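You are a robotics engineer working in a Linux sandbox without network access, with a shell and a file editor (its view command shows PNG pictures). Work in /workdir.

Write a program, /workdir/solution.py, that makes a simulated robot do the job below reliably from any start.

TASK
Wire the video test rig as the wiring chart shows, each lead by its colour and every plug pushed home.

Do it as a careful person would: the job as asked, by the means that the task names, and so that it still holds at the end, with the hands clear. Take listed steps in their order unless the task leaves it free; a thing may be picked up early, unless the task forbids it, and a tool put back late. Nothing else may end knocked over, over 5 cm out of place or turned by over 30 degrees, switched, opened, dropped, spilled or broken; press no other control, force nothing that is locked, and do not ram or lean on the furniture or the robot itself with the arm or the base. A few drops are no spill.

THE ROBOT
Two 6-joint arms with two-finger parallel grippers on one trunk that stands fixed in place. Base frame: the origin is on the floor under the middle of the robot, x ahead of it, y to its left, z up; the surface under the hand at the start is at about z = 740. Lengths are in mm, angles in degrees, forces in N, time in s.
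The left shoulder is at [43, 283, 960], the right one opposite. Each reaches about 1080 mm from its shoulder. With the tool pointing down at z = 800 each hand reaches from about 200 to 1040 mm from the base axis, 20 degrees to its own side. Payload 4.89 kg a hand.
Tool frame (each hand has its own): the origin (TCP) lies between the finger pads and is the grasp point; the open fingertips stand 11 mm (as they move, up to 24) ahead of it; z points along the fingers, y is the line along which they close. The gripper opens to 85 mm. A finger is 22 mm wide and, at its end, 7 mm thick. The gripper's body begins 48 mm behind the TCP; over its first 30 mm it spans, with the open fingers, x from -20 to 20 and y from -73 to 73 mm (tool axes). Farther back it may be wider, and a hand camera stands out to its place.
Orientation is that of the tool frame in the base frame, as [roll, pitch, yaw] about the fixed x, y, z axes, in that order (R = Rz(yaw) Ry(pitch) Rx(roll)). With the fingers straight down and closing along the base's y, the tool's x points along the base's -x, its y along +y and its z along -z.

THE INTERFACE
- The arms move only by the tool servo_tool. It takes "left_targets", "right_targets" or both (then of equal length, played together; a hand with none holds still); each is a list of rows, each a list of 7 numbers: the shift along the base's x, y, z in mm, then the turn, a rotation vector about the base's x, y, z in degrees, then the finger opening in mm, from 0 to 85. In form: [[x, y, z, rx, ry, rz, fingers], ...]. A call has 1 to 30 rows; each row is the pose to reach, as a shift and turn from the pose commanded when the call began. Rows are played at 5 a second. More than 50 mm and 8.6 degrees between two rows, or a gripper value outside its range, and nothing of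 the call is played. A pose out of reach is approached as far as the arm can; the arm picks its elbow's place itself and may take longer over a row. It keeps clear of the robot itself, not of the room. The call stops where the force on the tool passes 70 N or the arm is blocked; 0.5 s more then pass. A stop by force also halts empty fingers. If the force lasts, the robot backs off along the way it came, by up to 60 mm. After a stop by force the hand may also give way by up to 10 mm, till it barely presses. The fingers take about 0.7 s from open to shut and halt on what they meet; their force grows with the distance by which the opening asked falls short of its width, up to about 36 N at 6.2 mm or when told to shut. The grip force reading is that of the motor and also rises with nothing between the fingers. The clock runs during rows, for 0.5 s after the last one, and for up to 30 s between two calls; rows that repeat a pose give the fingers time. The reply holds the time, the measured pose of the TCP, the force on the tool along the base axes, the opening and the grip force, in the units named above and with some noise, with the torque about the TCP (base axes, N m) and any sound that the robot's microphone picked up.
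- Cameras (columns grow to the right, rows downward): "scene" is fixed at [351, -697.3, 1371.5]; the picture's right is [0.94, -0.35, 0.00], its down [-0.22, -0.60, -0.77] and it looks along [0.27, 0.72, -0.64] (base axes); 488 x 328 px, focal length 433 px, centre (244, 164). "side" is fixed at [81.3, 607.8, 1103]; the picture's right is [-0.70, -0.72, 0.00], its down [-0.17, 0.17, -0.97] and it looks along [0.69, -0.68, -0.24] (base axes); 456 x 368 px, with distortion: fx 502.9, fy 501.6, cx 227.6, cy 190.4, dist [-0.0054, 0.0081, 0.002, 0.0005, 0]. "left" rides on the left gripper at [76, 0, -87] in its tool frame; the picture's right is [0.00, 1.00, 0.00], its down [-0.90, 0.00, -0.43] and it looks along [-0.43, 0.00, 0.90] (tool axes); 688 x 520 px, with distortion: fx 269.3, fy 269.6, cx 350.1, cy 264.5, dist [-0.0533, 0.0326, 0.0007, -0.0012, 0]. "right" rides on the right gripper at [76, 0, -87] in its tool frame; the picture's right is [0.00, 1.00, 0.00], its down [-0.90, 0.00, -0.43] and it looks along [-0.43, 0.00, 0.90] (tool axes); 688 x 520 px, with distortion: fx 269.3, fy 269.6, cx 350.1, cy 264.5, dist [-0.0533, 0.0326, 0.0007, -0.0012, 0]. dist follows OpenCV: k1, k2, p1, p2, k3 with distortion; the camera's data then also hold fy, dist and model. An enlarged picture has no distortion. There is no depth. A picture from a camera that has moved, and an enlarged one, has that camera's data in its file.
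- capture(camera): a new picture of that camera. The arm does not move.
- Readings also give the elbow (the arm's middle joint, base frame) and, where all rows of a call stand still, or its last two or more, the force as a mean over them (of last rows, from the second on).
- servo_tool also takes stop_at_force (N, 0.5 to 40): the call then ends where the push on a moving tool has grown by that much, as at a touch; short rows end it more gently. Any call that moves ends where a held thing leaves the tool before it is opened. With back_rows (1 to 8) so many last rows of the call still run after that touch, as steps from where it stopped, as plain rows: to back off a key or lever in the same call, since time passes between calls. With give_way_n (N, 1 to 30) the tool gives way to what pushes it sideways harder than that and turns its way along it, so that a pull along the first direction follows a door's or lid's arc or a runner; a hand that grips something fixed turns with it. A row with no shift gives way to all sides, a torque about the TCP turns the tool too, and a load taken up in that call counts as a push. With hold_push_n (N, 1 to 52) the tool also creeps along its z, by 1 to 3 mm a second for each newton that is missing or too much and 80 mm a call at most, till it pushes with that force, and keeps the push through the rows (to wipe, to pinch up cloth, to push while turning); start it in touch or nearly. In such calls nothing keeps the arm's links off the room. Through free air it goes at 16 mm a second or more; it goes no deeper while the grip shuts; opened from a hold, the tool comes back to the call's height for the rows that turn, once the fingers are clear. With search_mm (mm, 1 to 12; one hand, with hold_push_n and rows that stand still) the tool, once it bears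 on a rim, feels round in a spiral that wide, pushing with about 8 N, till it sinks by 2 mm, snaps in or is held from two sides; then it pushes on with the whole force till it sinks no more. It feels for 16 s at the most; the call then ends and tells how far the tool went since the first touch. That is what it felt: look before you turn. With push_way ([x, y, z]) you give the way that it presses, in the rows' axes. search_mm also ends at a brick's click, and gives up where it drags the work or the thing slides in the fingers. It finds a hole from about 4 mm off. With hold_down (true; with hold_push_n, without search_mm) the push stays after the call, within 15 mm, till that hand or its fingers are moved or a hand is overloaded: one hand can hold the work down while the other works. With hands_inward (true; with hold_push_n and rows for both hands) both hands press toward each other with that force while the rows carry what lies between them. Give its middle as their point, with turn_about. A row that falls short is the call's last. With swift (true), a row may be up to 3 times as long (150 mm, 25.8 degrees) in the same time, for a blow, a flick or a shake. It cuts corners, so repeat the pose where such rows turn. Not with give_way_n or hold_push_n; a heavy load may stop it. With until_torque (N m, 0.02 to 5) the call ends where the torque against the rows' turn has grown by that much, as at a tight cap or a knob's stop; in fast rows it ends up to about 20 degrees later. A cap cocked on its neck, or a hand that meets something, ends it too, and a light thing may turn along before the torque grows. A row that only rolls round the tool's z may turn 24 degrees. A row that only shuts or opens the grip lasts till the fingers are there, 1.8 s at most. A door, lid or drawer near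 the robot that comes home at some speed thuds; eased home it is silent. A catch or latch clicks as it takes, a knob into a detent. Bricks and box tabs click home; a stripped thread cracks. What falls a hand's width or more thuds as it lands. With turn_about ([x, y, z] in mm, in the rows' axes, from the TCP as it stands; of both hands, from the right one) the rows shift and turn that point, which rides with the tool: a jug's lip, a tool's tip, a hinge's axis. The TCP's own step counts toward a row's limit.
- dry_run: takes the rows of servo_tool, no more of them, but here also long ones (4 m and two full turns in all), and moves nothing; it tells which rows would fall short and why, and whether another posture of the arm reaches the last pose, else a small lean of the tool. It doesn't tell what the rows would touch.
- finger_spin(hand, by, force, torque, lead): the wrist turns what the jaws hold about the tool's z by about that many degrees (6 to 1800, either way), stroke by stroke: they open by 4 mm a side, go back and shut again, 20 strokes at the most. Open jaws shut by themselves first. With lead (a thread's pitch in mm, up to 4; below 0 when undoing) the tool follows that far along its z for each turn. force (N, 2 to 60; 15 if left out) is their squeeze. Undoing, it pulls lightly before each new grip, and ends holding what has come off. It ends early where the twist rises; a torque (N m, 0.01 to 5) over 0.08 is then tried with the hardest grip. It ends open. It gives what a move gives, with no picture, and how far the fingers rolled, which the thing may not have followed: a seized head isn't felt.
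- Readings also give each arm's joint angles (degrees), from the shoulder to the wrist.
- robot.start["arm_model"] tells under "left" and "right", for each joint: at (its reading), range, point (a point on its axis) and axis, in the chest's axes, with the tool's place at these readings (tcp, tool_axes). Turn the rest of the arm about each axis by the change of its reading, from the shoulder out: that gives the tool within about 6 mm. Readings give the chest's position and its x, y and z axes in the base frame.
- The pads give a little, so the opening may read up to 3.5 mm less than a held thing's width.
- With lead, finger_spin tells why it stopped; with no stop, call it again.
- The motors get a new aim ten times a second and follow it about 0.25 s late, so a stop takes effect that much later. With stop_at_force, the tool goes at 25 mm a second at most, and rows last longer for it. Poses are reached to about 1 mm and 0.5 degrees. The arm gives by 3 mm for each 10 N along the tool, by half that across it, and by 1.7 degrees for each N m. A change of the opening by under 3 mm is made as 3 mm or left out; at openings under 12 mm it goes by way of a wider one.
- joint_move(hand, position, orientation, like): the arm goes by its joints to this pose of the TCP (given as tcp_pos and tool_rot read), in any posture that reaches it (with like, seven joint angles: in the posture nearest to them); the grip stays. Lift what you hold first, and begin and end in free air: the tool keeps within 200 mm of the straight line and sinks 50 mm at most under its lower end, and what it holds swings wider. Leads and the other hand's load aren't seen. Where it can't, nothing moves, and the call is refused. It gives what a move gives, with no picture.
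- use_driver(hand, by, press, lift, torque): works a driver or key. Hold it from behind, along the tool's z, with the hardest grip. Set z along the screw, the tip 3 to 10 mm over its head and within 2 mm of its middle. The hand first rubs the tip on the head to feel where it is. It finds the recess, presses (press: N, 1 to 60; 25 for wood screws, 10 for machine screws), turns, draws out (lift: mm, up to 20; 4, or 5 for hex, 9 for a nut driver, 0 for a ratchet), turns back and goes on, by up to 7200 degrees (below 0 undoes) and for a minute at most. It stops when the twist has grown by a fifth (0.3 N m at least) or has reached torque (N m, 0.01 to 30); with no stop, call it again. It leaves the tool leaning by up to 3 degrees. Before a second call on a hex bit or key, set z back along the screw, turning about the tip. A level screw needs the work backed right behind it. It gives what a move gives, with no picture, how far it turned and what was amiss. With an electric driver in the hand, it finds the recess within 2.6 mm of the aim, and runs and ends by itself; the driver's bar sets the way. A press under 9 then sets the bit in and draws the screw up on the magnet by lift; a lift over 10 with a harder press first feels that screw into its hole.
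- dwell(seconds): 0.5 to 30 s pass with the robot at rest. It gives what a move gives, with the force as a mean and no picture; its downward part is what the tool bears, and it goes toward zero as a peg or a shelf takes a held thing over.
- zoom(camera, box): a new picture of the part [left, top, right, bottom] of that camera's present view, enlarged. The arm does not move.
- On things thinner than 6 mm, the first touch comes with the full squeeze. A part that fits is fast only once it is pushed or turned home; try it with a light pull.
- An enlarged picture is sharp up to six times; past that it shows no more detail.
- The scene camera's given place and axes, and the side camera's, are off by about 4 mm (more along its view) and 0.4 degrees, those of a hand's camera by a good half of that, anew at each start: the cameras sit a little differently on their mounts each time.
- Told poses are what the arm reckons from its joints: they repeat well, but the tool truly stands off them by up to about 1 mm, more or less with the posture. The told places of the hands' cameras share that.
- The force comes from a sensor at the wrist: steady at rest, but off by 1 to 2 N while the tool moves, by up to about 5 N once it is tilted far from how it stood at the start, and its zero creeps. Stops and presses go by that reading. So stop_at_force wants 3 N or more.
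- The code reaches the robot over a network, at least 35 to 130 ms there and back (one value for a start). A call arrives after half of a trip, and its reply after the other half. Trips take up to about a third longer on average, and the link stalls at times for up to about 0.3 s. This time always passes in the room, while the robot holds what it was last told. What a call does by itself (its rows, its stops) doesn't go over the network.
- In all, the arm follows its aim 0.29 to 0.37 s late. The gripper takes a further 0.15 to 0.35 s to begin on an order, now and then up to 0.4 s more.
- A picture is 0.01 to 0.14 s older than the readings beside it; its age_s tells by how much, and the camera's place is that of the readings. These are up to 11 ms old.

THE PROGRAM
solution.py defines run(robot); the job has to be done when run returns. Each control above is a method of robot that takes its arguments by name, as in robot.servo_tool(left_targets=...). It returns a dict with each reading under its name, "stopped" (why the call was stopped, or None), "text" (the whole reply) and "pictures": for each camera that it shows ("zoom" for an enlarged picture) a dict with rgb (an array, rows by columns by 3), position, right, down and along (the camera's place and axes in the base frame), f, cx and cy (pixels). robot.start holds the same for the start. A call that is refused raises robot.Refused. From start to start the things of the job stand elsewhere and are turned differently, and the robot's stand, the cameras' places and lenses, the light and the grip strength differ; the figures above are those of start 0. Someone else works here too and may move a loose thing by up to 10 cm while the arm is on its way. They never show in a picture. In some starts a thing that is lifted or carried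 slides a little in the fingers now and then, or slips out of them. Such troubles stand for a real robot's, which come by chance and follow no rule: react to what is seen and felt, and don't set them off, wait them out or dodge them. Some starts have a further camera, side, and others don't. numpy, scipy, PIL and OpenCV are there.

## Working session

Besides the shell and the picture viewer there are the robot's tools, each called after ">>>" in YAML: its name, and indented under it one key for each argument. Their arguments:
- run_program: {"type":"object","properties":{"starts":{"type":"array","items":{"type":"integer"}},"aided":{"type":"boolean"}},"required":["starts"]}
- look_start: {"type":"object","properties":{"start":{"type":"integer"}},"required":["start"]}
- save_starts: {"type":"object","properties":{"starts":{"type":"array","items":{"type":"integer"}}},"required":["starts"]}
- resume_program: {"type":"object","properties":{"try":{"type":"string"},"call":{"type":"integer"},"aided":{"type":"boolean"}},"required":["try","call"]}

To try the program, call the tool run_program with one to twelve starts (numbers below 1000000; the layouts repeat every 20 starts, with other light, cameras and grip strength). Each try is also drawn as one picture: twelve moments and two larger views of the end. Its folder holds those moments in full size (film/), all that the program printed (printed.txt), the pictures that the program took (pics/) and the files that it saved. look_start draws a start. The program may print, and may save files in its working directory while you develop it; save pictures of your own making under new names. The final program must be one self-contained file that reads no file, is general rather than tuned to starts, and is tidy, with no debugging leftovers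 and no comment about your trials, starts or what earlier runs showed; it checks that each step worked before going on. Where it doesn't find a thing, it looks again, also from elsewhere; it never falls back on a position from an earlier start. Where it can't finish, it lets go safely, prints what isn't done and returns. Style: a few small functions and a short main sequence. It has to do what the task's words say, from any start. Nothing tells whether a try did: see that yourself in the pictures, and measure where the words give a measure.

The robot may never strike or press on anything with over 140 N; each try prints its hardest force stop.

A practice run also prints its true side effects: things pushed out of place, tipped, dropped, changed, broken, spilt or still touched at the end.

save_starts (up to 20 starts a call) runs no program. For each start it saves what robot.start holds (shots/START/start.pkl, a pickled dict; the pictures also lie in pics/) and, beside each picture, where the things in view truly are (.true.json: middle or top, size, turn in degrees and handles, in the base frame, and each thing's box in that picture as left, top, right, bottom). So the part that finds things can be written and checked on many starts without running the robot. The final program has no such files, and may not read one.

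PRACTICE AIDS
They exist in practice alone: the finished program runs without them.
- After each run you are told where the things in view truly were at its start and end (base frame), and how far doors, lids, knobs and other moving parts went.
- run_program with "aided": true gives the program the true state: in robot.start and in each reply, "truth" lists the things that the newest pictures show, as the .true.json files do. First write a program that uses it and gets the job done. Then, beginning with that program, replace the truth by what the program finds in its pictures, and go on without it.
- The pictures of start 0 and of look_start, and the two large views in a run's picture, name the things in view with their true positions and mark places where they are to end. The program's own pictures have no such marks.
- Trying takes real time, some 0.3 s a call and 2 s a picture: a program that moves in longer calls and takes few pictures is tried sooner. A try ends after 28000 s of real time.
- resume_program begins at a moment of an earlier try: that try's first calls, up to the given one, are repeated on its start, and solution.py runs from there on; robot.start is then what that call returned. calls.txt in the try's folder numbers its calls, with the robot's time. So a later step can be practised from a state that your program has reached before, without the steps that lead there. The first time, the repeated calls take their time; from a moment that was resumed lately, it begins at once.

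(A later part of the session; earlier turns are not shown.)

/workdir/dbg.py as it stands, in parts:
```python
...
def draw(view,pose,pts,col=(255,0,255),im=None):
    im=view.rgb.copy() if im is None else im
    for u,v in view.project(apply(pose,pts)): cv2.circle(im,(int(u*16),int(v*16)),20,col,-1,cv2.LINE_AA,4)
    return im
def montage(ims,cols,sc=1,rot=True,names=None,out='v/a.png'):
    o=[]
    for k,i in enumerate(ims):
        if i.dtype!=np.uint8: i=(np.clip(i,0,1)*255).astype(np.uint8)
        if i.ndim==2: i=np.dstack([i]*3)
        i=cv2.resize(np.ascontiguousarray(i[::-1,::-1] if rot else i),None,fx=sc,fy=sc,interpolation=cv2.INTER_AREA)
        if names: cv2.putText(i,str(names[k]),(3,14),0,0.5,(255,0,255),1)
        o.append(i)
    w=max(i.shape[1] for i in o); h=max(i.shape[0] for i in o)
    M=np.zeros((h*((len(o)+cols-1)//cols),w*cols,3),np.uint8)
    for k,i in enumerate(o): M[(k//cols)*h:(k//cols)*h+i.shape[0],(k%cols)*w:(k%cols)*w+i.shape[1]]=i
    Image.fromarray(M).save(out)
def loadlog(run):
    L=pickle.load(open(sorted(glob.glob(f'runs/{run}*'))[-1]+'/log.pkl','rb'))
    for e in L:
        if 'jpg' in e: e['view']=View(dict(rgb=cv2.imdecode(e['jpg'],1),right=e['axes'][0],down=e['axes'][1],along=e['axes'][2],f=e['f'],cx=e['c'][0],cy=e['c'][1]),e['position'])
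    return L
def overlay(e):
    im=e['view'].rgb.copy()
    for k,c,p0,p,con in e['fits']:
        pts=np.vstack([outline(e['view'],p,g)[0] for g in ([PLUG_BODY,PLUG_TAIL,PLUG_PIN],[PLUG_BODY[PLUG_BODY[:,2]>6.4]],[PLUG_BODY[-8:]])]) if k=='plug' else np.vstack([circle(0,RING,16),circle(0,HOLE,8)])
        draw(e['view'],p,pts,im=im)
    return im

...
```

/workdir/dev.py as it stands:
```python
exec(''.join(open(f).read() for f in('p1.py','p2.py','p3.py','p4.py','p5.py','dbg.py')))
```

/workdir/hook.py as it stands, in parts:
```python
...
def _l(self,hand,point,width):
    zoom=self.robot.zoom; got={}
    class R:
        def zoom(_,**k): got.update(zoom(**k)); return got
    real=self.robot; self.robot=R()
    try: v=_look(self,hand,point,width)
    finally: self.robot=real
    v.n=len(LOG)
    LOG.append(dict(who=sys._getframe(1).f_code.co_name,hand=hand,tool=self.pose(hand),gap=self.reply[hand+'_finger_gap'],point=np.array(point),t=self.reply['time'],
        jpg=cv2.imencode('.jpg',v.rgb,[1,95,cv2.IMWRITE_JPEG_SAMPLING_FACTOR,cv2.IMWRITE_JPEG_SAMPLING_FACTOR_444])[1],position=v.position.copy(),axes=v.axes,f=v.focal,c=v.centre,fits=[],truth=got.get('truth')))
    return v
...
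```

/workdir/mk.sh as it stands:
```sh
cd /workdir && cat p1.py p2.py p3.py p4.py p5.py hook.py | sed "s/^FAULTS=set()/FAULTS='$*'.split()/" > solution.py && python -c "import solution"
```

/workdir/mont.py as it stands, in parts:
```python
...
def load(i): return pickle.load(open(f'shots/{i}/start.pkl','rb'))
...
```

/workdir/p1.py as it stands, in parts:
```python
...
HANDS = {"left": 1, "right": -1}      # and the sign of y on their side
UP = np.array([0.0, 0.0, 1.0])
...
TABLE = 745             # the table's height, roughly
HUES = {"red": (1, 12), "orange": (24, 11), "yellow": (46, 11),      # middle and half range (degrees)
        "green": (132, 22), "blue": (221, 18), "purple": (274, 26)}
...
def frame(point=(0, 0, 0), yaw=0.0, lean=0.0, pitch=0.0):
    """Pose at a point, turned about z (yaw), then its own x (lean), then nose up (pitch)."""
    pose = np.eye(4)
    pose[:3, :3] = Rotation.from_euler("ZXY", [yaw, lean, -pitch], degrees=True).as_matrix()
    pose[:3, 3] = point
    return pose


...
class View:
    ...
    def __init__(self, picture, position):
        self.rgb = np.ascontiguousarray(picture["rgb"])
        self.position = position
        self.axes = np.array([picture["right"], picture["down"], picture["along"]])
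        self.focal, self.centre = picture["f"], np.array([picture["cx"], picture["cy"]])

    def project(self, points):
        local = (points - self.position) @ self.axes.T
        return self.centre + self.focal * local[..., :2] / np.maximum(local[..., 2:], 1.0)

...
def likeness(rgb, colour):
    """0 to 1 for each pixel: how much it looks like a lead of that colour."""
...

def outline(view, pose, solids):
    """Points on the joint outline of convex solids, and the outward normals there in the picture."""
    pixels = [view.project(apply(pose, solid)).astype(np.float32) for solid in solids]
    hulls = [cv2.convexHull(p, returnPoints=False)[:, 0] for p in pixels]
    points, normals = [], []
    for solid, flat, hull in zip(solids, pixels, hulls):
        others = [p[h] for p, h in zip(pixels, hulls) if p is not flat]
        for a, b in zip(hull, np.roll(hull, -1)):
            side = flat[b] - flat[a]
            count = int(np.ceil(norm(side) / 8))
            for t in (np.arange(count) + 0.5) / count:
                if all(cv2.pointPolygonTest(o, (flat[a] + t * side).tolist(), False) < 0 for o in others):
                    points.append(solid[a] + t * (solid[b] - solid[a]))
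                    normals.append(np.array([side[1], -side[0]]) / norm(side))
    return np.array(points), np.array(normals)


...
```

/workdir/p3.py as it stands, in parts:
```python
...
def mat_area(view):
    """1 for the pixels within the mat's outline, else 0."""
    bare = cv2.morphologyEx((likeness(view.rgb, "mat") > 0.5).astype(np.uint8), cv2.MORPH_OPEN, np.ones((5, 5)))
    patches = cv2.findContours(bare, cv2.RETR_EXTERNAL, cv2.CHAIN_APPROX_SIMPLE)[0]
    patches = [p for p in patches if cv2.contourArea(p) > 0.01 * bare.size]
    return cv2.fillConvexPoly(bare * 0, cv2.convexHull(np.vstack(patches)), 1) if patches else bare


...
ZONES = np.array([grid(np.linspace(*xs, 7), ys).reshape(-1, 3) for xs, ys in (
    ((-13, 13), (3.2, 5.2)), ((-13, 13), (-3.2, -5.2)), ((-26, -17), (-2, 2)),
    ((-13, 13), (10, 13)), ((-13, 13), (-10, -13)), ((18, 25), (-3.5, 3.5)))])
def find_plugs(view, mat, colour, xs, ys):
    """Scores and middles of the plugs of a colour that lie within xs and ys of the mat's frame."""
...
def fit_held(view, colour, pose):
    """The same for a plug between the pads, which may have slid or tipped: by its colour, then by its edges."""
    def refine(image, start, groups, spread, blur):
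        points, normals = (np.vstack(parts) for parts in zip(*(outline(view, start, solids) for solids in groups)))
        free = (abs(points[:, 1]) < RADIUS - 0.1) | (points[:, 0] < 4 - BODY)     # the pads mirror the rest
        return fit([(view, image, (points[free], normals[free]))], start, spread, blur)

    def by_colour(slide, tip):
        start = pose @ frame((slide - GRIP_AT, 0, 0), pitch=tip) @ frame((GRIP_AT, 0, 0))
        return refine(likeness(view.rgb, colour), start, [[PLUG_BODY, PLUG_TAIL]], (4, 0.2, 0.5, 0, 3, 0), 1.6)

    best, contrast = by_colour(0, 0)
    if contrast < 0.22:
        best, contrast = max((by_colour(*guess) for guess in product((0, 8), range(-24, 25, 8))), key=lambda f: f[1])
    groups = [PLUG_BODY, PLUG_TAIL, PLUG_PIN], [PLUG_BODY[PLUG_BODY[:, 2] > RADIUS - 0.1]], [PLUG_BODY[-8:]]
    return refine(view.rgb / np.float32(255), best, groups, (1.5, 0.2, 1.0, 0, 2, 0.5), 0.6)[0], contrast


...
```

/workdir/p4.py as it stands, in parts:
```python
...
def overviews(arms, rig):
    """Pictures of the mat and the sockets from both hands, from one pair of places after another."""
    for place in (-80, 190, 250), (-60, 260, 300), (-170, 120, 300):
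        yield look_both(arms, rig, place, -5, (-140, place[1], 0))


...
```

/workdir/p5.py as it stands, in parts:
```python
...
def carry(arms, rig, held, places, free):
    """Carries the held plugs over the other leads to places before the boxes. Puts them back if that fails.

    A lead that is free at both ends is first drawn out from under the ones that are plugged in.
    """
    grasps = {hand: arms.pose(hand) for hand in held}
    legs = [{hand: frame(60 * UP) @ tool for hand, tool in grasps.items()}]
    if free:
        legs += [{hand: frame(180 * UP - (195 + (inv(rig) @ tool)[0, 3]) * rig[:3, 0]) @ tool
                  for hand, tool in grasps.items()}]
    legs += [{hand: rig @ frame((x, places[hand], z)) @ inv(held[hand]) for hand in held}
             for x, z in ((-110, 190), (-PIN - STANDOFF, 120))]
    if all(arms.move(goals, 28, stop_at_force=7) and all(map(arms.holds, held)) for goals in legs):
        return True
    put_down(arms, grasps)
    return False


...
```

>>> save_starts:
  starts: [220,221,222,223,224,225,226,227,228,229,230,231,232,233,234,235,236,237,238,239]

```text
shots/220: start.pkl, pics/000_scene.true.json, pics/000_right.true.json, pics/000_left.true.json, pics/000_side.true.json
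shots/221: start.pkl, pics/000_scene.true.json, pics/000_right.true.json, pics/000_left.true.json, pics/000_side.true.json
shots/222: start.pkl, pics/000_scene.true.json, pics/000_right.true.json, pics/000_left.true.json, pics/000_side.true.json
shots/223: start.pkl, pics/000_scene.true.json, pics/000_right.true.json, pics/000_left.true.json, pics/000_side.true.json
shots/224: start.pkl, pics/000_scene.true.json, pics/000_right.true.json, pics/000_left.true.json, pics/000_side.true.json
shots/225: start.pkl, pics/000_scene.true.json, pics/000_right.true.json, pics/000_left.true.json, pics/000_side.true.json
shots/226: start.pkl, pics/000_scene.true.json, pics/000_right.true.json, pics/000_left.true.json, pics/000_side.true.json
shots/227: start.pkl, pics/000_scene.true.json, pics/000_right.true.json, pics/000_left.true.json, pics/000_side.true.json
shots/228: start.pkl, pics/000_scene.true.json, pics/000_right.true.json, pics/000_left.true.json, pics/000_side.true.json
shots/229: start.pkl, pics/000_scene.true.json, pics/000_right.true.json, pics/000_left.true.json, pics/000_side.true.json
shots/230: start.pkl, pics/000_scene.true.json, pics/000_right.true.json, pics/000_left.true.json, pics/000_side.true.json
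shots/231: start.pkl, pics/000_scene.true.json, pics/000_right.true.json, pics/000_left.true.json, pics/000_side.true.json
shots/232: start.pkl, pics/000_scene.true.json, pics/000_right.true.json, pics/000_left.true.json, pics/000_side.true.json
shots/233: start.pkl, pics/000_scene.true.json, pics/000_right.true.json, pics/000_left.true.json, pics/000_side.true.json
shots/234: start.pkl, pics/000_scene.true.json, pics/000_right.true.json, pics/000_left.true.json, pics/000_side.true.json
shots/235: start.pkl, pics/000_scene.true.json, pics/000_right.true.json, pics/000_left.true.json, pics/000_side.true.json
shots/236: start.pkl, pics/000_scene.true.json, pics/000_right.true.json, pics/000_left.true.json, pics/000_side.true.json
shots/237: start.pkl, pics/000_scene.true.json, pics/000_right.true.json, pics/000_left.true.json, pics/000_side.true.json
shots/238: start.pkl, pics/000_scene.true.json, pics/000_right.true.json, pics/000_left.true.json, pics/000_side.true.json
shots/239: start.pkl, pics/000_scene.true.json, pics/000_right.true.json, pics/000_left.true.json, pics/000_side.true.json
```

>>> save_starts:
  starts: [240,241,242,243,244,245,246,247,248,249,250,251,252,253,254,255,256,257,258,259]

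```text
shots/240: start.pkl, pics/000_scene.true.json, pics/000_right.true.json, pics/000_left.true.json, pics/000_side.true.json
shots/241: start.pkl, pics/000_scene.true.json, pics/000_right.true.json, pics/000_left.true.json, pics/000_side.true.json
shots/242: start.pkl, pics/000_scene.true.json, pics/000_right.true.json, pics/000_left.true.json, pics/000_side.true.json
shots/243: start.pkl, pics/000_scene.true.json, pics/000_right.true.json, pics/000_left.true.json, pics/000_side.true.json
shots/244: start.pkl, pics/000_scene.true.json, pics/000_right.true.json, pics/000_left.true.json, pics/000_side.true.json
shots/245: start.pkl, pics/000_scene.true.json, pics/000_right.true.json, pics/000_left.true.json, pics/000_side.true.json
shots/246: start.pkl, pics/000_scene.true.json, pics/000_right.true.json, pics/000_left.true.json, pics/000_side.true.json
shots/247: start.pkl, pics/000_scene.true.json, pics/000_right.true.json, pics/000_left.true.json, pics/000_side.true.json
shots/248: start.pkl, pics/000_scene.true.json, pics/000_right.true.json, pics/000_left.true.json, pics/000_side.true.json
shots/249: start.pkl, pics/000_scene.true.json, pics/000_right.true.json, pics/000_left.true.json, pics/000_side.true.json
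shots/250: start.pkl, pics/000_scene.true.json, pics/000_right.true.json, pics/000_left.true.json, pics/000_side.true.json
shots/251: start.pkl, pics/000_scene.true.json, pics/000_right.true.json, pics/000_left.true.json, pics/000_side.true.json
shots/252: start.pkl, pics/000_scene.true.json, pics/000_right.true.json, pics/000_left.true.json, pics/000_side.true.json
shots/253: start.pkl, pics/000_scene.true.json, pics/000_right.true.json, pics/000_left.true.json, pics/000_side.true.json
shots/254: start.pkl, pics/000_scene.true.json, pics/000_right.true.json, pics/000_left.true.json, pics/000_side.true.json
shots/255: start.pkl, pics/000_scene.true.json, pics/000_right.true.json, pics/000_left.true.json, pics/000_side.true.json
shots/256: start.pkl, pics/000_scene.true.json, pics/000_right.true.json, pics/000_left.true.json, pics/000_side.true.json
shots/257: start.pkl, pics/000_scene.true.json, pics/000_right.true.json, pics/000_left.true.json, pics/000_side.true.json
shots/258: start.pkl, pics/000_scene.true.json, pics/000_right.true.json, pics/000_left.true.json, pics/000_side.true.json
shots/259: start.pkl, pics/000_scene.true.json, pics/000_right.true.json, pics/000_left.true.json, pics/000_side.true.json
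```

>>> save_starts:
  starts: [260,261,262,263,264,265,266,267,268,269,270,271,272,273,274,275,276,277,278,76]

```text
shots/260: start.pkl, pics/000_scene.true.json, pics/000_right.true.json, pics/000_left.true.json, pics/000_side.true.json
shots/261: start.pkl, pics/000_scene.true.json, pics/000_right.true.json, pics/000_left.true.json, pics/000_side.true.json
shots/262: start.pkl, pics/000_scene.true.json, pics/000_right.true.json, pics/000_left.true.json, pics/000_side.true.json
shots/263: start.pkl, pics/000_scene.true.json, pics/000_right.true.json, pics/000_left.true.json, pics/000_side.true.json
shots/264: start.pkl, pics/000_scene.true.json, pics/000_right.true.json, pics/000_left.true.json, pics/000_side.true.json
shots/265: start.pkl, pics/000_scene.true.json, pics/000_right.true.json, pics/000_left.true.json, pics/000_side.true.json
shots/266: start.pkl, pics/000_scene.true.json, pics/000_right.true.json, pics/000_left.true.json, pics/000_side.true.json
shots/267: start.pkl, pics/000_scene.true.json, pics/000_right.true.json, pics/000_left.true.json, pics/000_side.true.json
shots/268: start.pkl, pics/000_scene.true.json, pics/000_right.true.json, pics/000_left.true.json, pics/000_side.true.json
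shots/269: start.pkl, pics/000_scene.true.json, pics/000_right.true.json, pics/000_left.true.json, pics/000_side.true.json
shots/270: start.pkl, pics/000_scene.true.json, pics/000_right.true.json, pics/000_left.true.json, pics/000_side.true.json
shots/271: start.pkl, pics/000_scene.true.json, pics/000_right.true.json, pics/000_left.true.json, pics/000_side.true.json
shots/272: start.pkl, pics/000_scene.true.json, pics/000_right.true.json, pics/000_left.true.json, pics/000_side.true.json
shots/273: start.pkl, pics/000_scene.true.json, pics/000_right.true.json, pics/000_left.true.json, pics/000_side.true.json
shots/274: start.pkl, pics/000_scene.true.json, pics/000_right.true.json, pics/000_left.true.json, pics/000_side.true.json
shots/275: start.pkl, pics/000_scene.true.json, pics/000_right.true.json, pics/000_left.true.json, pics/000_side.true.json
shots/276: start.pkl, pics/000_scene.true.json, pics/000_right.true.json, pics/000_left.true.json, pics/000_side.true.json
shots/277: start.pkl, pics/000_scene.true.json, pics/000_right.true.json, pics/000_left.true.json, pics/000_side.true.json
shots/278: start.pkl, pics/000_scene.true.json, pics/000_right.true.json, pics/000_left.true.json, pics/000_side.true.json
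shots/76: start.pkl, pics/000_scene.true.json, pics/000_right.true.json, pics/000_left.true.json, pics/000_side.true.json
```

```bash
cd /workdir && cat > t7.py <<'E'
exec(open('dev.py').read())
import sys,glob,os
rows=[]
for d in glob.glob('shots/*'):
    S=pickle.load(open(d+'/start.pkl','rb'))
    for hand in HANDS:
        rgb=S['pictures'][hand]['rgb']; h,s,v=cv2.split(cv2.cvtColor(cv2.blur(rgb,(3,3)).astype(np.float32)/255,cv2.COLOR_RGB2HSV))
        m=(abs(h-178)<35)&(s>0.18)&(v>0.1); m=cv2.erode(m.astype(np.uint8),np.ones((5,5)))>0
        if m.sum()<300: rows.append((-1,d,hand,0,0,0,0)); continue
        c=np.median(rgb[m],0); rows.append((c[1],os.path.basename(d),hand[0],c,np.median(h[m]),np.median(s[m]),m.sum()))
rows.sort(key=lambda r:r[0])
print(len(rows))
f=lambda r: print(r[1],r[2],r[3],'h%.0f s%.2f'%(r[4],r[5]),r[6])
for r in rows[:8]+rows[-14:]: f(r)
print('hue'); R=sorted([r for r in rows if r[0]>0],key=lambda r:r[4])
for r in R[:5]+R[-5:]: f(r)
print('sat'); R=sorted([r for r in rows if r[0]>0],key=lambda r:r[5])
for r in R[:5]+R[-5:]: f(r)
E
python t7.py
```

```text
200
262 r [36. 68. 68.] h178 s0.47 34988
19 r [36. 70. 74.] h186 s0.51 42008
239 r [35. 73. 75.] h183 s0.52 40878
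200 r [45. 75. 69.] h168 s0.41 40488
1 r [41. 75. 74.] h178 s0.45 63479
265 r [40. 77. 76.] h178 s0.48 32360
220 r [40. 77. 79.] h182 s0.49 29455
209 r [42. 77. 77.] h180 s0.46 40067
263 l [ 88. 128. 131.] h183 s0.32 43124
272 l [ 87. 129. 132.] h184 s0.34 54727
205 l [ 86. 129. 131.] h184 s0.34 32229
216 l [ 83. 129. 137.] h190 s0.40 41908
222 l [ 90. 130. 130.] h180 s0.31 39673
276 l [ 93. 133. 127.] h172 s0.30 40782
4 l [ 86. 134. 139.] h185 s0.38 50387
217 l [ 96. 135. 130.] h172 s0.29 36406
252 l [ 91. 135. 144.] h190 s0.37 58499
250 r [ 95. 135. 133.] h176 s0.30 22519
241 l [ 89. 137. 138.] h181 s0.36 42695
9 l [ 89. 138. 143.] h186 s0.37 42695
226 l [ 96. 140. 143.] h184 s0.32 45755
76 l [122. 183. 183.] h181 s0.34 43537
hue
217 r [ 83. 108.  99.] h158 s0.22 28193
276 r [ 78. 107.  97.] h160 s0.27 58494
18 r [60. 96. 86.] h162 s0.37 46728
229 l [ 79. 111. 103.] h165 s0.29 37562
258 l [ 74. 102.  96.] h168 s0.28 47109
6 l [ 71. 115. 125.] h191 s0.43 60284
13 r [ 56. 100. 109.] h191 s0.48 41733
257 l [ 49.  90. 101.] h192 s0.51 53456
252 r [ 67. 113. 125.] h193 s0.46 61885
237 l [ 76. 121. 133.] h193 s0.42 53203
sat
217 r [ 83. 108.  99.] h158 s0.22 28193
276 r [ 78. 107.  97.] h160 s0.27 58494
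258 l [ 74. 102.  96.] h168 s0.28 47109
250 l [ 78. 108. 107.] h178 s0.28 26908
206 l [ 88. 124. 120.] h174 s0.28 47015
251 r [43. 83. 90.] h189 s0.52 42343
239 r [35. 73. 75.] h183 s0.52 40878
221 r [38. 79. 81.] h184 s0.53 34337
257 r [43. 83. 90.] h190 s0.53 45054
224 r [39. 82. 87.] h187 s0.55 33408
```

```bash
cd /workdir && cat > t8.py <<'E'
exec(open('dev.py').read())
import sys,glob,os
rows=[]
for d in glob.glob('shots/*'):
    S=pickle.load(open(d+'/start.pkl','rb'))
    for hand in HANDS:
        rgb=S['pictures'][hand]['rgb']; h,s,v=cv2.split(cv2.cvtColor(cv2.blur(rgb,(3,3)).astype(np.float32)/255,cv2.COLOR_RGB2HSV))
        m=(abs(h-178)<35)&(s>0.15)&(v>0.1); m=cv2.erode(m.astype(np.uint8),np.ones((7,7)))>0
        g=rgb.mean(2).astype(np.float32)
        noise=1.48*np.median(abs(g-cv2.blur(g,(7,7)))[m])
        a=np.hypot(cv2.Sobel(g,-1,1,0),cv2.Sobel(g,-1,0,1)); G=cv2.GaussianBlur(g,(0,0),1.5); b=np.hypot(cv2.Sobel(G,-1,1,0),cv2.Sobel(G,-1,0,1))
        k=b>np.percentile(b,98)
        rows.append((os.path.basename(d)+hand[0],noise,np.median(a[k]/b[k]),S['pictures'][hand]['f']))
print('noise',[(r[0],round(float(r[1]),1)) for r in sorted(rows,key=lambda r:-r[1])[:8]],np.median([r[1] for r in rows]))
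print('sharp',[(r[0],round(float(r[2]),2)) for r in sorted(rows,key=lambda r:r[2])[:8]],np.median([r[2] for r in rows]))
print('f',min(r[3] for r in rows),max(r[3] for r in rows))
N='76l 217r 276r 262r 237l'.split()+[sorted(rows,key=lambda r:-r[1])[0][0]]+[r[0] for r in sorted(rows,key=lambda r:r[2])[:3]]
montage([pickle.load(open('shots/%s/start.pkl'%n[:-1],'rb'))['pictures']['left' if n[-1]=='l' else 'right']['rgb'] for n in N],3,0.7,names=N)
E
python t8.py
```

```text
noise [('201l', 2.9), ('228l', 2.9), ('240r', 2.9), ('207l', 2.8), ('241l', 2.8), ('17l', 2.8), ('273r', 2.8), ('229r', 2.8)] 1.7921085
sharp [('264l', 1.38), ('267r', 1.39), ('228r', 1.39), ('209l', 1.41), ('231r', 1.41), ('222r', 1.41), ('1r', 1.42), ('205l', 1.42)] 1.6301924
f 269.3 269.3
```

View /workdir/v/a.png

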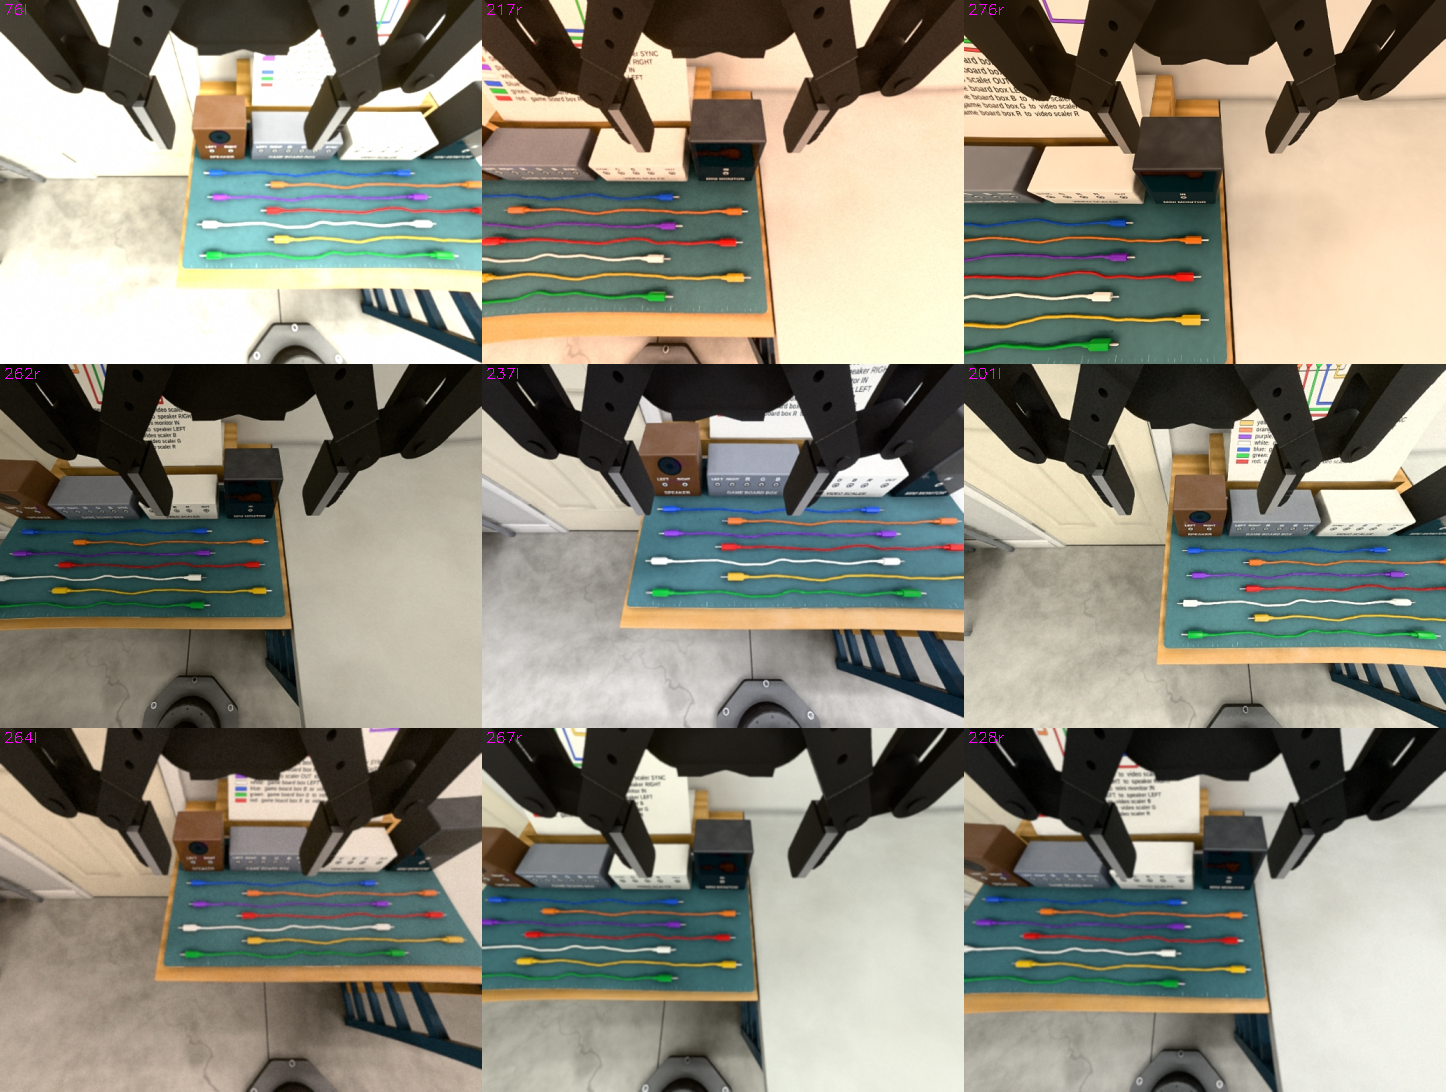

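```bash
cd /workdir && cat > t9.py <<'E'
exec(open('dev.py').read())
L=loadlog('027_start76')
ims=[];names=[]
for k,e in enumerate(L):
    if e['who']=='locate' and e['hand']=='left' and not e['fits']:
        v=e['view']; c=v.project(e['point']).astype(int); p=v.rgb[c[1]-25:c[1]+25,c[0]-22:c[0]+22].reshape(-1,3)
        print(k,'mat',np.median(v.rgb.reshape(-1,3),0),'plug',np.percentile(p,10,0),np.median(p,0),np.percentile(p,90,0))
        if len(ims)<30: ims.append(v.rgb); names.append(k)
H=[k for k,e in enumerate(L) if e['who']=='line_up' and e['hand']=='left']
print(H)
ch=[k for k,e in enumerate(L) if e['who']=='survey']; print(ch)
montage([ims[0],ims[9],ims[12]]+[overlay(L[k]) for k in H[2:8]+ch],4,0.55)
E
python t9.py
```

```text
119 mat [111. 173. 165.] plug [253. 241.   0.] [254. 254. 101.] [255. 255. 130.]
149 mat [105. 165. 160.] plug [253. 242.   0.] [255. 254. 116.] [255. 255. 145.]
173 mat [ 81. 135. 131.] plug [241. 188.   1.] [254. 254.  34.] [255. 255.  47.]
197 mat [ 85. 141. 139.] plug [253. 208.   1.] [254. 254.  59.] [255. 255.  83.]
222 mat [ 88. 146. 143.] plug [251. 199.   1.] [254. 254.  17.] [255. 255.  27.]
248 mat [ 96. 153. 151.] plug [251. 205.   0.] [254. 253.  91.] [255. 255. 106.]
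274 mat [ 97. 154. 152.] plug [251. 215.   0.] [254. 253.  71.] [255. 255. 101.]
302 mat [ 94. 149. 148.] plug [253. 215.   0.] [254. 254.  81.] [255. 255.  94.]
450 mat [ 99. 148. 150.] plug [253. 134.   1.] [255. 195.  85.] [255. 203. 107.]
476 mat [ 92. 149. 150.] plug [ 39. 123.   4.] [253. 148. 125.] [255. 211. 255.]
502 mat [ 96. 155. 155.] plug [252. 147.   3.] [255. 209. 105.] [255. 215. 119.]
526 mat [ 81. 134. 128.] plug [252. 129.   4.] [255. 182.  84.] [255. 192. 107.]
556 mat [ 94. 154. 147.] plug [250. 126.   6.] [254. 190.  35.] [255. 222.  90.]
583 mat [ 87. 139. 137.] plug [ 32. 104.   9.] [237.5 140.  158.5] [255. 175. 255.]
613 mat [ 94. 148. 147.] plug [ 36. 116.   9.] [252. 151.  56.] [255. 190. 255.]
640 mat [ 82. 131. 128.] plug [30. 99.  7.] [228.  132.  148.5] [255. 166. 255.]
[100, 101, 341, 342, 431, 432, 730, 731, 836, 837]
[13]
```

View /workdir/v/a.png

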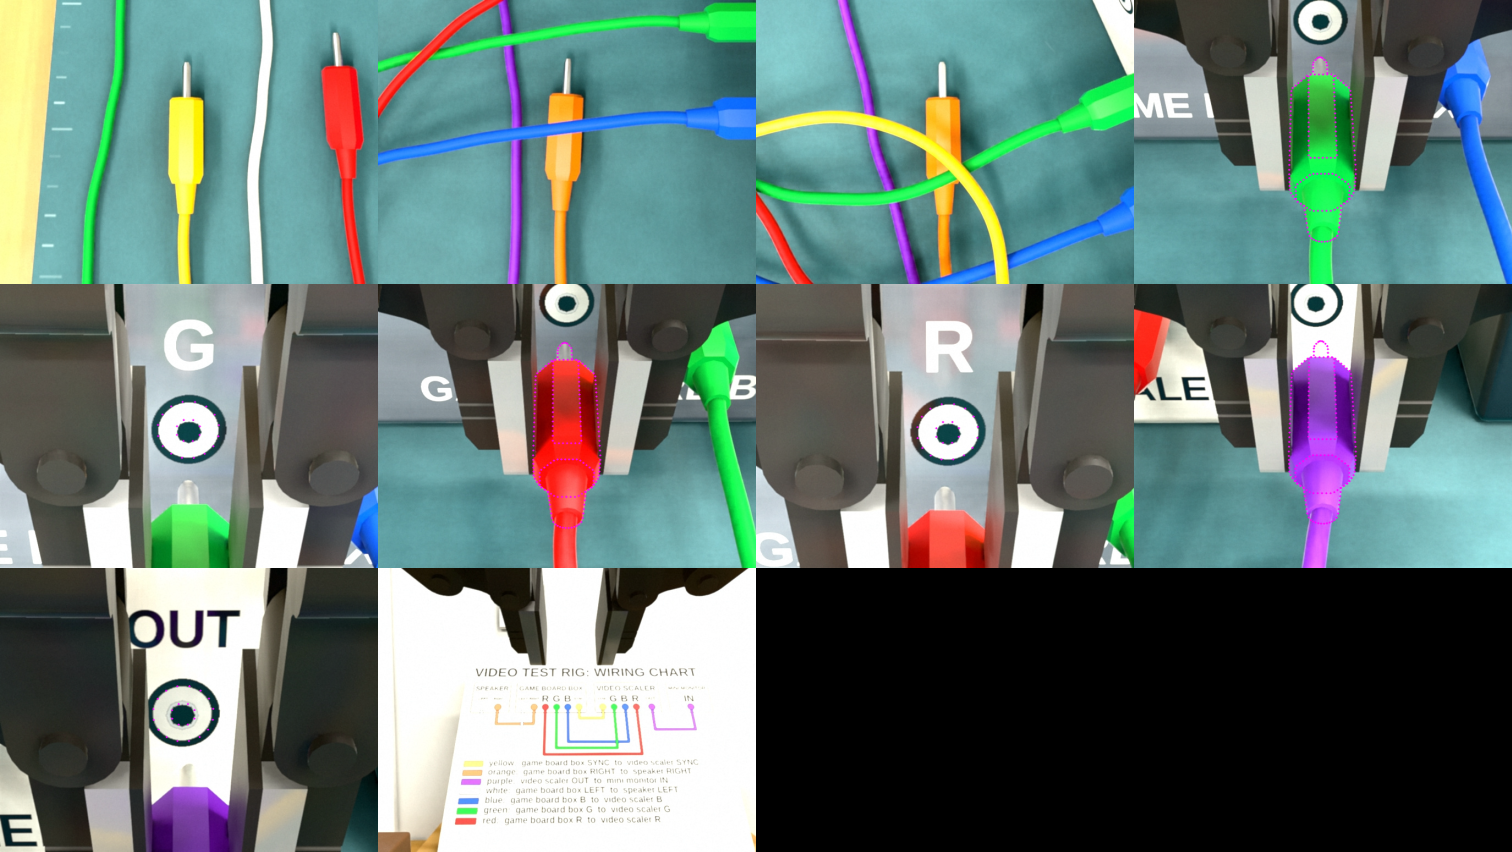

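```bash
cd /workdir && python - <<'E'
s=open('p1.py').read()
s=s.replace('''        self.rgb = np.ascontiguousarray(picture["rgb"])
''','''        self.rgb = unclip(picture["rgb"])
''')
s=s.replace('''def outline(view''','''def unclip(rgb):
    """Gives back red that an overexposed picture has lost, judging by the mat. Else orange would pass for yellow."""
    exposure = np.percentile(rgb[..., 1] * (likeness(rgb, "mat") > 0.5), 85)
    rgb = rgb.astype(np.float32)
    rgb[(rgb[..., 0] > 250) & (rgb[..., 2] < 200), 0] += max(exposure - 115, 0)
    return rgb


def outline(view''')
s=s.replace('"yellow": (46, 11)','"yellow": (49, 14)')
open('p1.py','w').write(s)
s=open('p3.py').read()
s=s.replace("view.rgb / np.float32(255)","view.rgb / 255")
open('p3.py','w').write(s)
s=open('p5.py').read()
s=s.replace('''    legs = [{hand: frame(60 * UP) @ tool for hand, tool in grasps.items()}]
''','''    slack = 12 * (len(held) - 1) * rig[:3, 1]
    legs = [{hand: frame(60 * UP - HANDS[hand] * slack) @ tool for hand, tool in grasps.items()}]
''')
open('p5.py','w').write(s)
s=open('hook.py').read()
s=s.replace("cv2.imencode('.jpg',v.rgb,","cv2.imencode('.jpg',np.ascontiguousarray(got['pictures']['zoom']['rgb']),")
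open('hook.py','w').write(s)
s=open('dbg.py').read()
s=s.replace("im=view.rgb.copy() if im is None else im","im=u8(view.rgb) if im is None else im").replace("im=e['view'].rgb.copy()","im=u8(e['view'].rgb)")
s=s.replace("if i.dtype!=np.uint8: i=(np.clip(i,0,1)*255).astype(np.uint8)","if i.dtype!=np.uint8: i=u8(i if i.max()>2 else i*255)")
s+="\ndef u8(a): return np.ascontiguousarray(np.clip(a,0,255).astype(np.uint8))\n"
open('dbg.py','w').write(s)
E
cat > t10.py <<'E'
exec(open('dev.py').read())
L=loadlog('027_start76'); rig=[e for e in L if e['who']=='rig'][0]['rig']
for k in (119,149,173,222,450,502,526,556):
    e=L[k]; print(k,{c:['%.2f'%f[0] for f in find_plugs(e['view'],frame((*e['point'][:2],rig[2,3])),c,(-45,45),(-45,45))] for c in('yellow','orange','red')})
for k in (110,113,116,441,444):
    e=L[k]
    if 'view' in e: print(k,e['hand'],{c:['%.2f'%f[0] for f in find_plugs(e['view'],rig,c,(-330,-14),(-420,420))] for c in('yellow','orange','red','white','purple')})
montage([likeness(L[k]['view'].rgb,c) for k in (119,502,441) for c in('yellow','orange','white')],3,0.55)
E
python t10.py; sh mk.sh
```

```text
119 {'yellow': ['0.98'], 'orange': [], 'red': []}
149 {'yellow': ['0.92'], 'orange': [], 'red': []}
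173 {'yellow': ['1.00'], 'orange': [], 'red': []}
222 {'yellow': ['0.83'], 'orange': [], 'red': []}
450 {'yellow': [], 'orange': ['0.99'], 'red': ['0.57']}
502 {'yellow': [], 'orange': ['0.95'], 'red': []}
526 {'yellow': [], 'orange': ['0.89'], 'red': []}
556 {'yellow': [], 'orange': ['0.54'], 'red': []}
110 left {'yellow': ['1.00'], 'orange': ['1.00'], 'red': ['1.00'], 'white': ['0.99'], 'purple': ['1.00']}
113 left {'yellow': ['1.00'], 'orange': ['1.00'], 'red': ['1.00'], 'white': ['0.97'], 'purple': ['1.00']}
116 left {'yellow': ['1.00'], 'orange': [], 'red': ['1.00'], 'white': ['0.98', '0.96', '0.94', '0.86'], 'purple': ['1.00', '0.99']}
441 left {'yellow': ['0.61', '0.52'], 'orange': ['1.00'], 'red': ['0.63'], 'white': ['0.97'], 'purple': ['1.00']}
444 left {'yellow': [], 'orange': ['0.98'], 'red': ['0.70'], 'white': ['0.96'], 'purple': ['1.00']}
```

View /workdir/v/a.png

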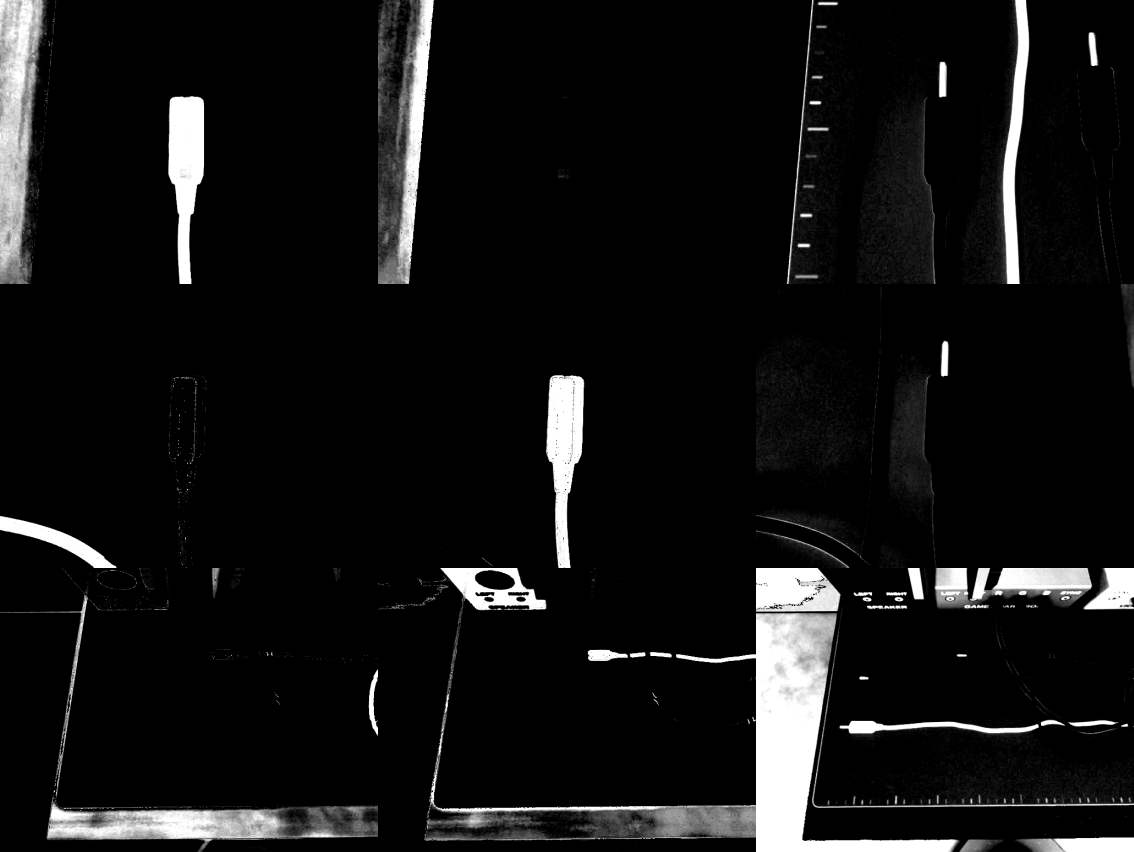

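```bash
cd /workdir && cat > t10.py <<'E'
exec(open('dev.py').read())
L=loadlog('027_start76'); rig=[e for e in L if e['who']=='rig'][0]['rig']
e=L[116]; im=u8(e['view'].rgb)
for s,p in find_plugs(e['view'],rig,'white',(-330,-14),(-420,420)): print('%.2f'%s,(inv(rig)@p)[:3,3]); draw(e['view'],p,ZONES[:2].reshape(-1,3),im=im)
montage([im,mat_area(e['view'])*255],2,1)
E
python t10.py
```

```text
0.98 [-163.5  298.5    6.5]
0.96 [-33.  169.5   6.5]
0.94 [-34.5  60.    6.5]
0.86 [-162.  -166.5    6.5]
```

View /workdir/v/a.png

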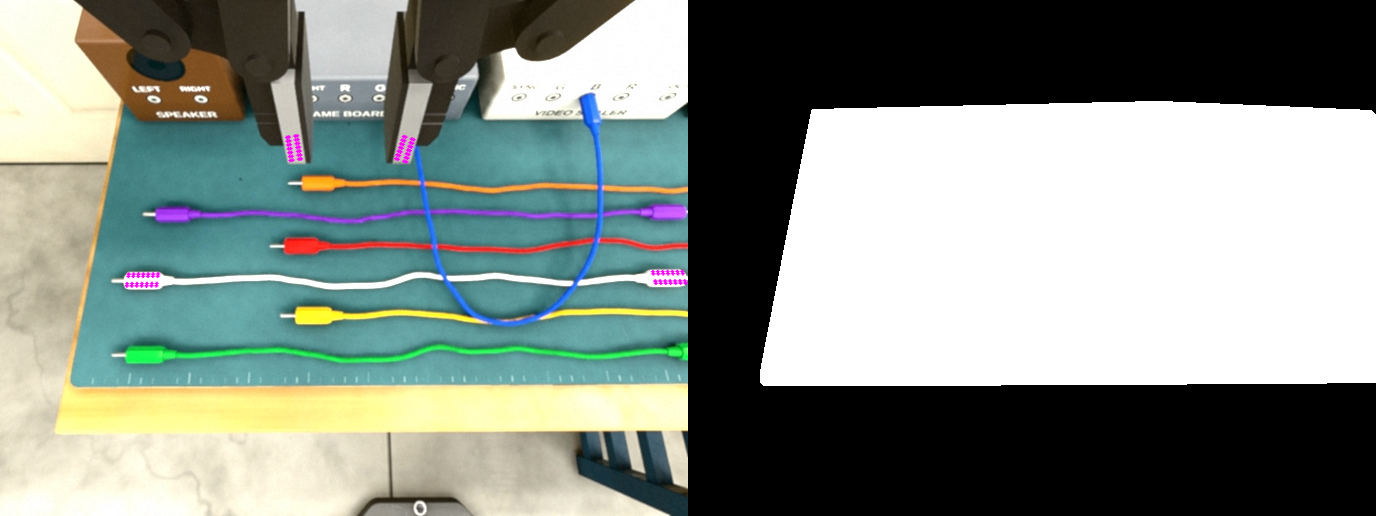

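```bash
cd /workdir && sed -i 's/(-60, 260, 300), (-170, 120, 300)/(-60, 260, 300), (-110, 120, 300)/' p4.py && sh mk.sh
```

```text
(no output)
```

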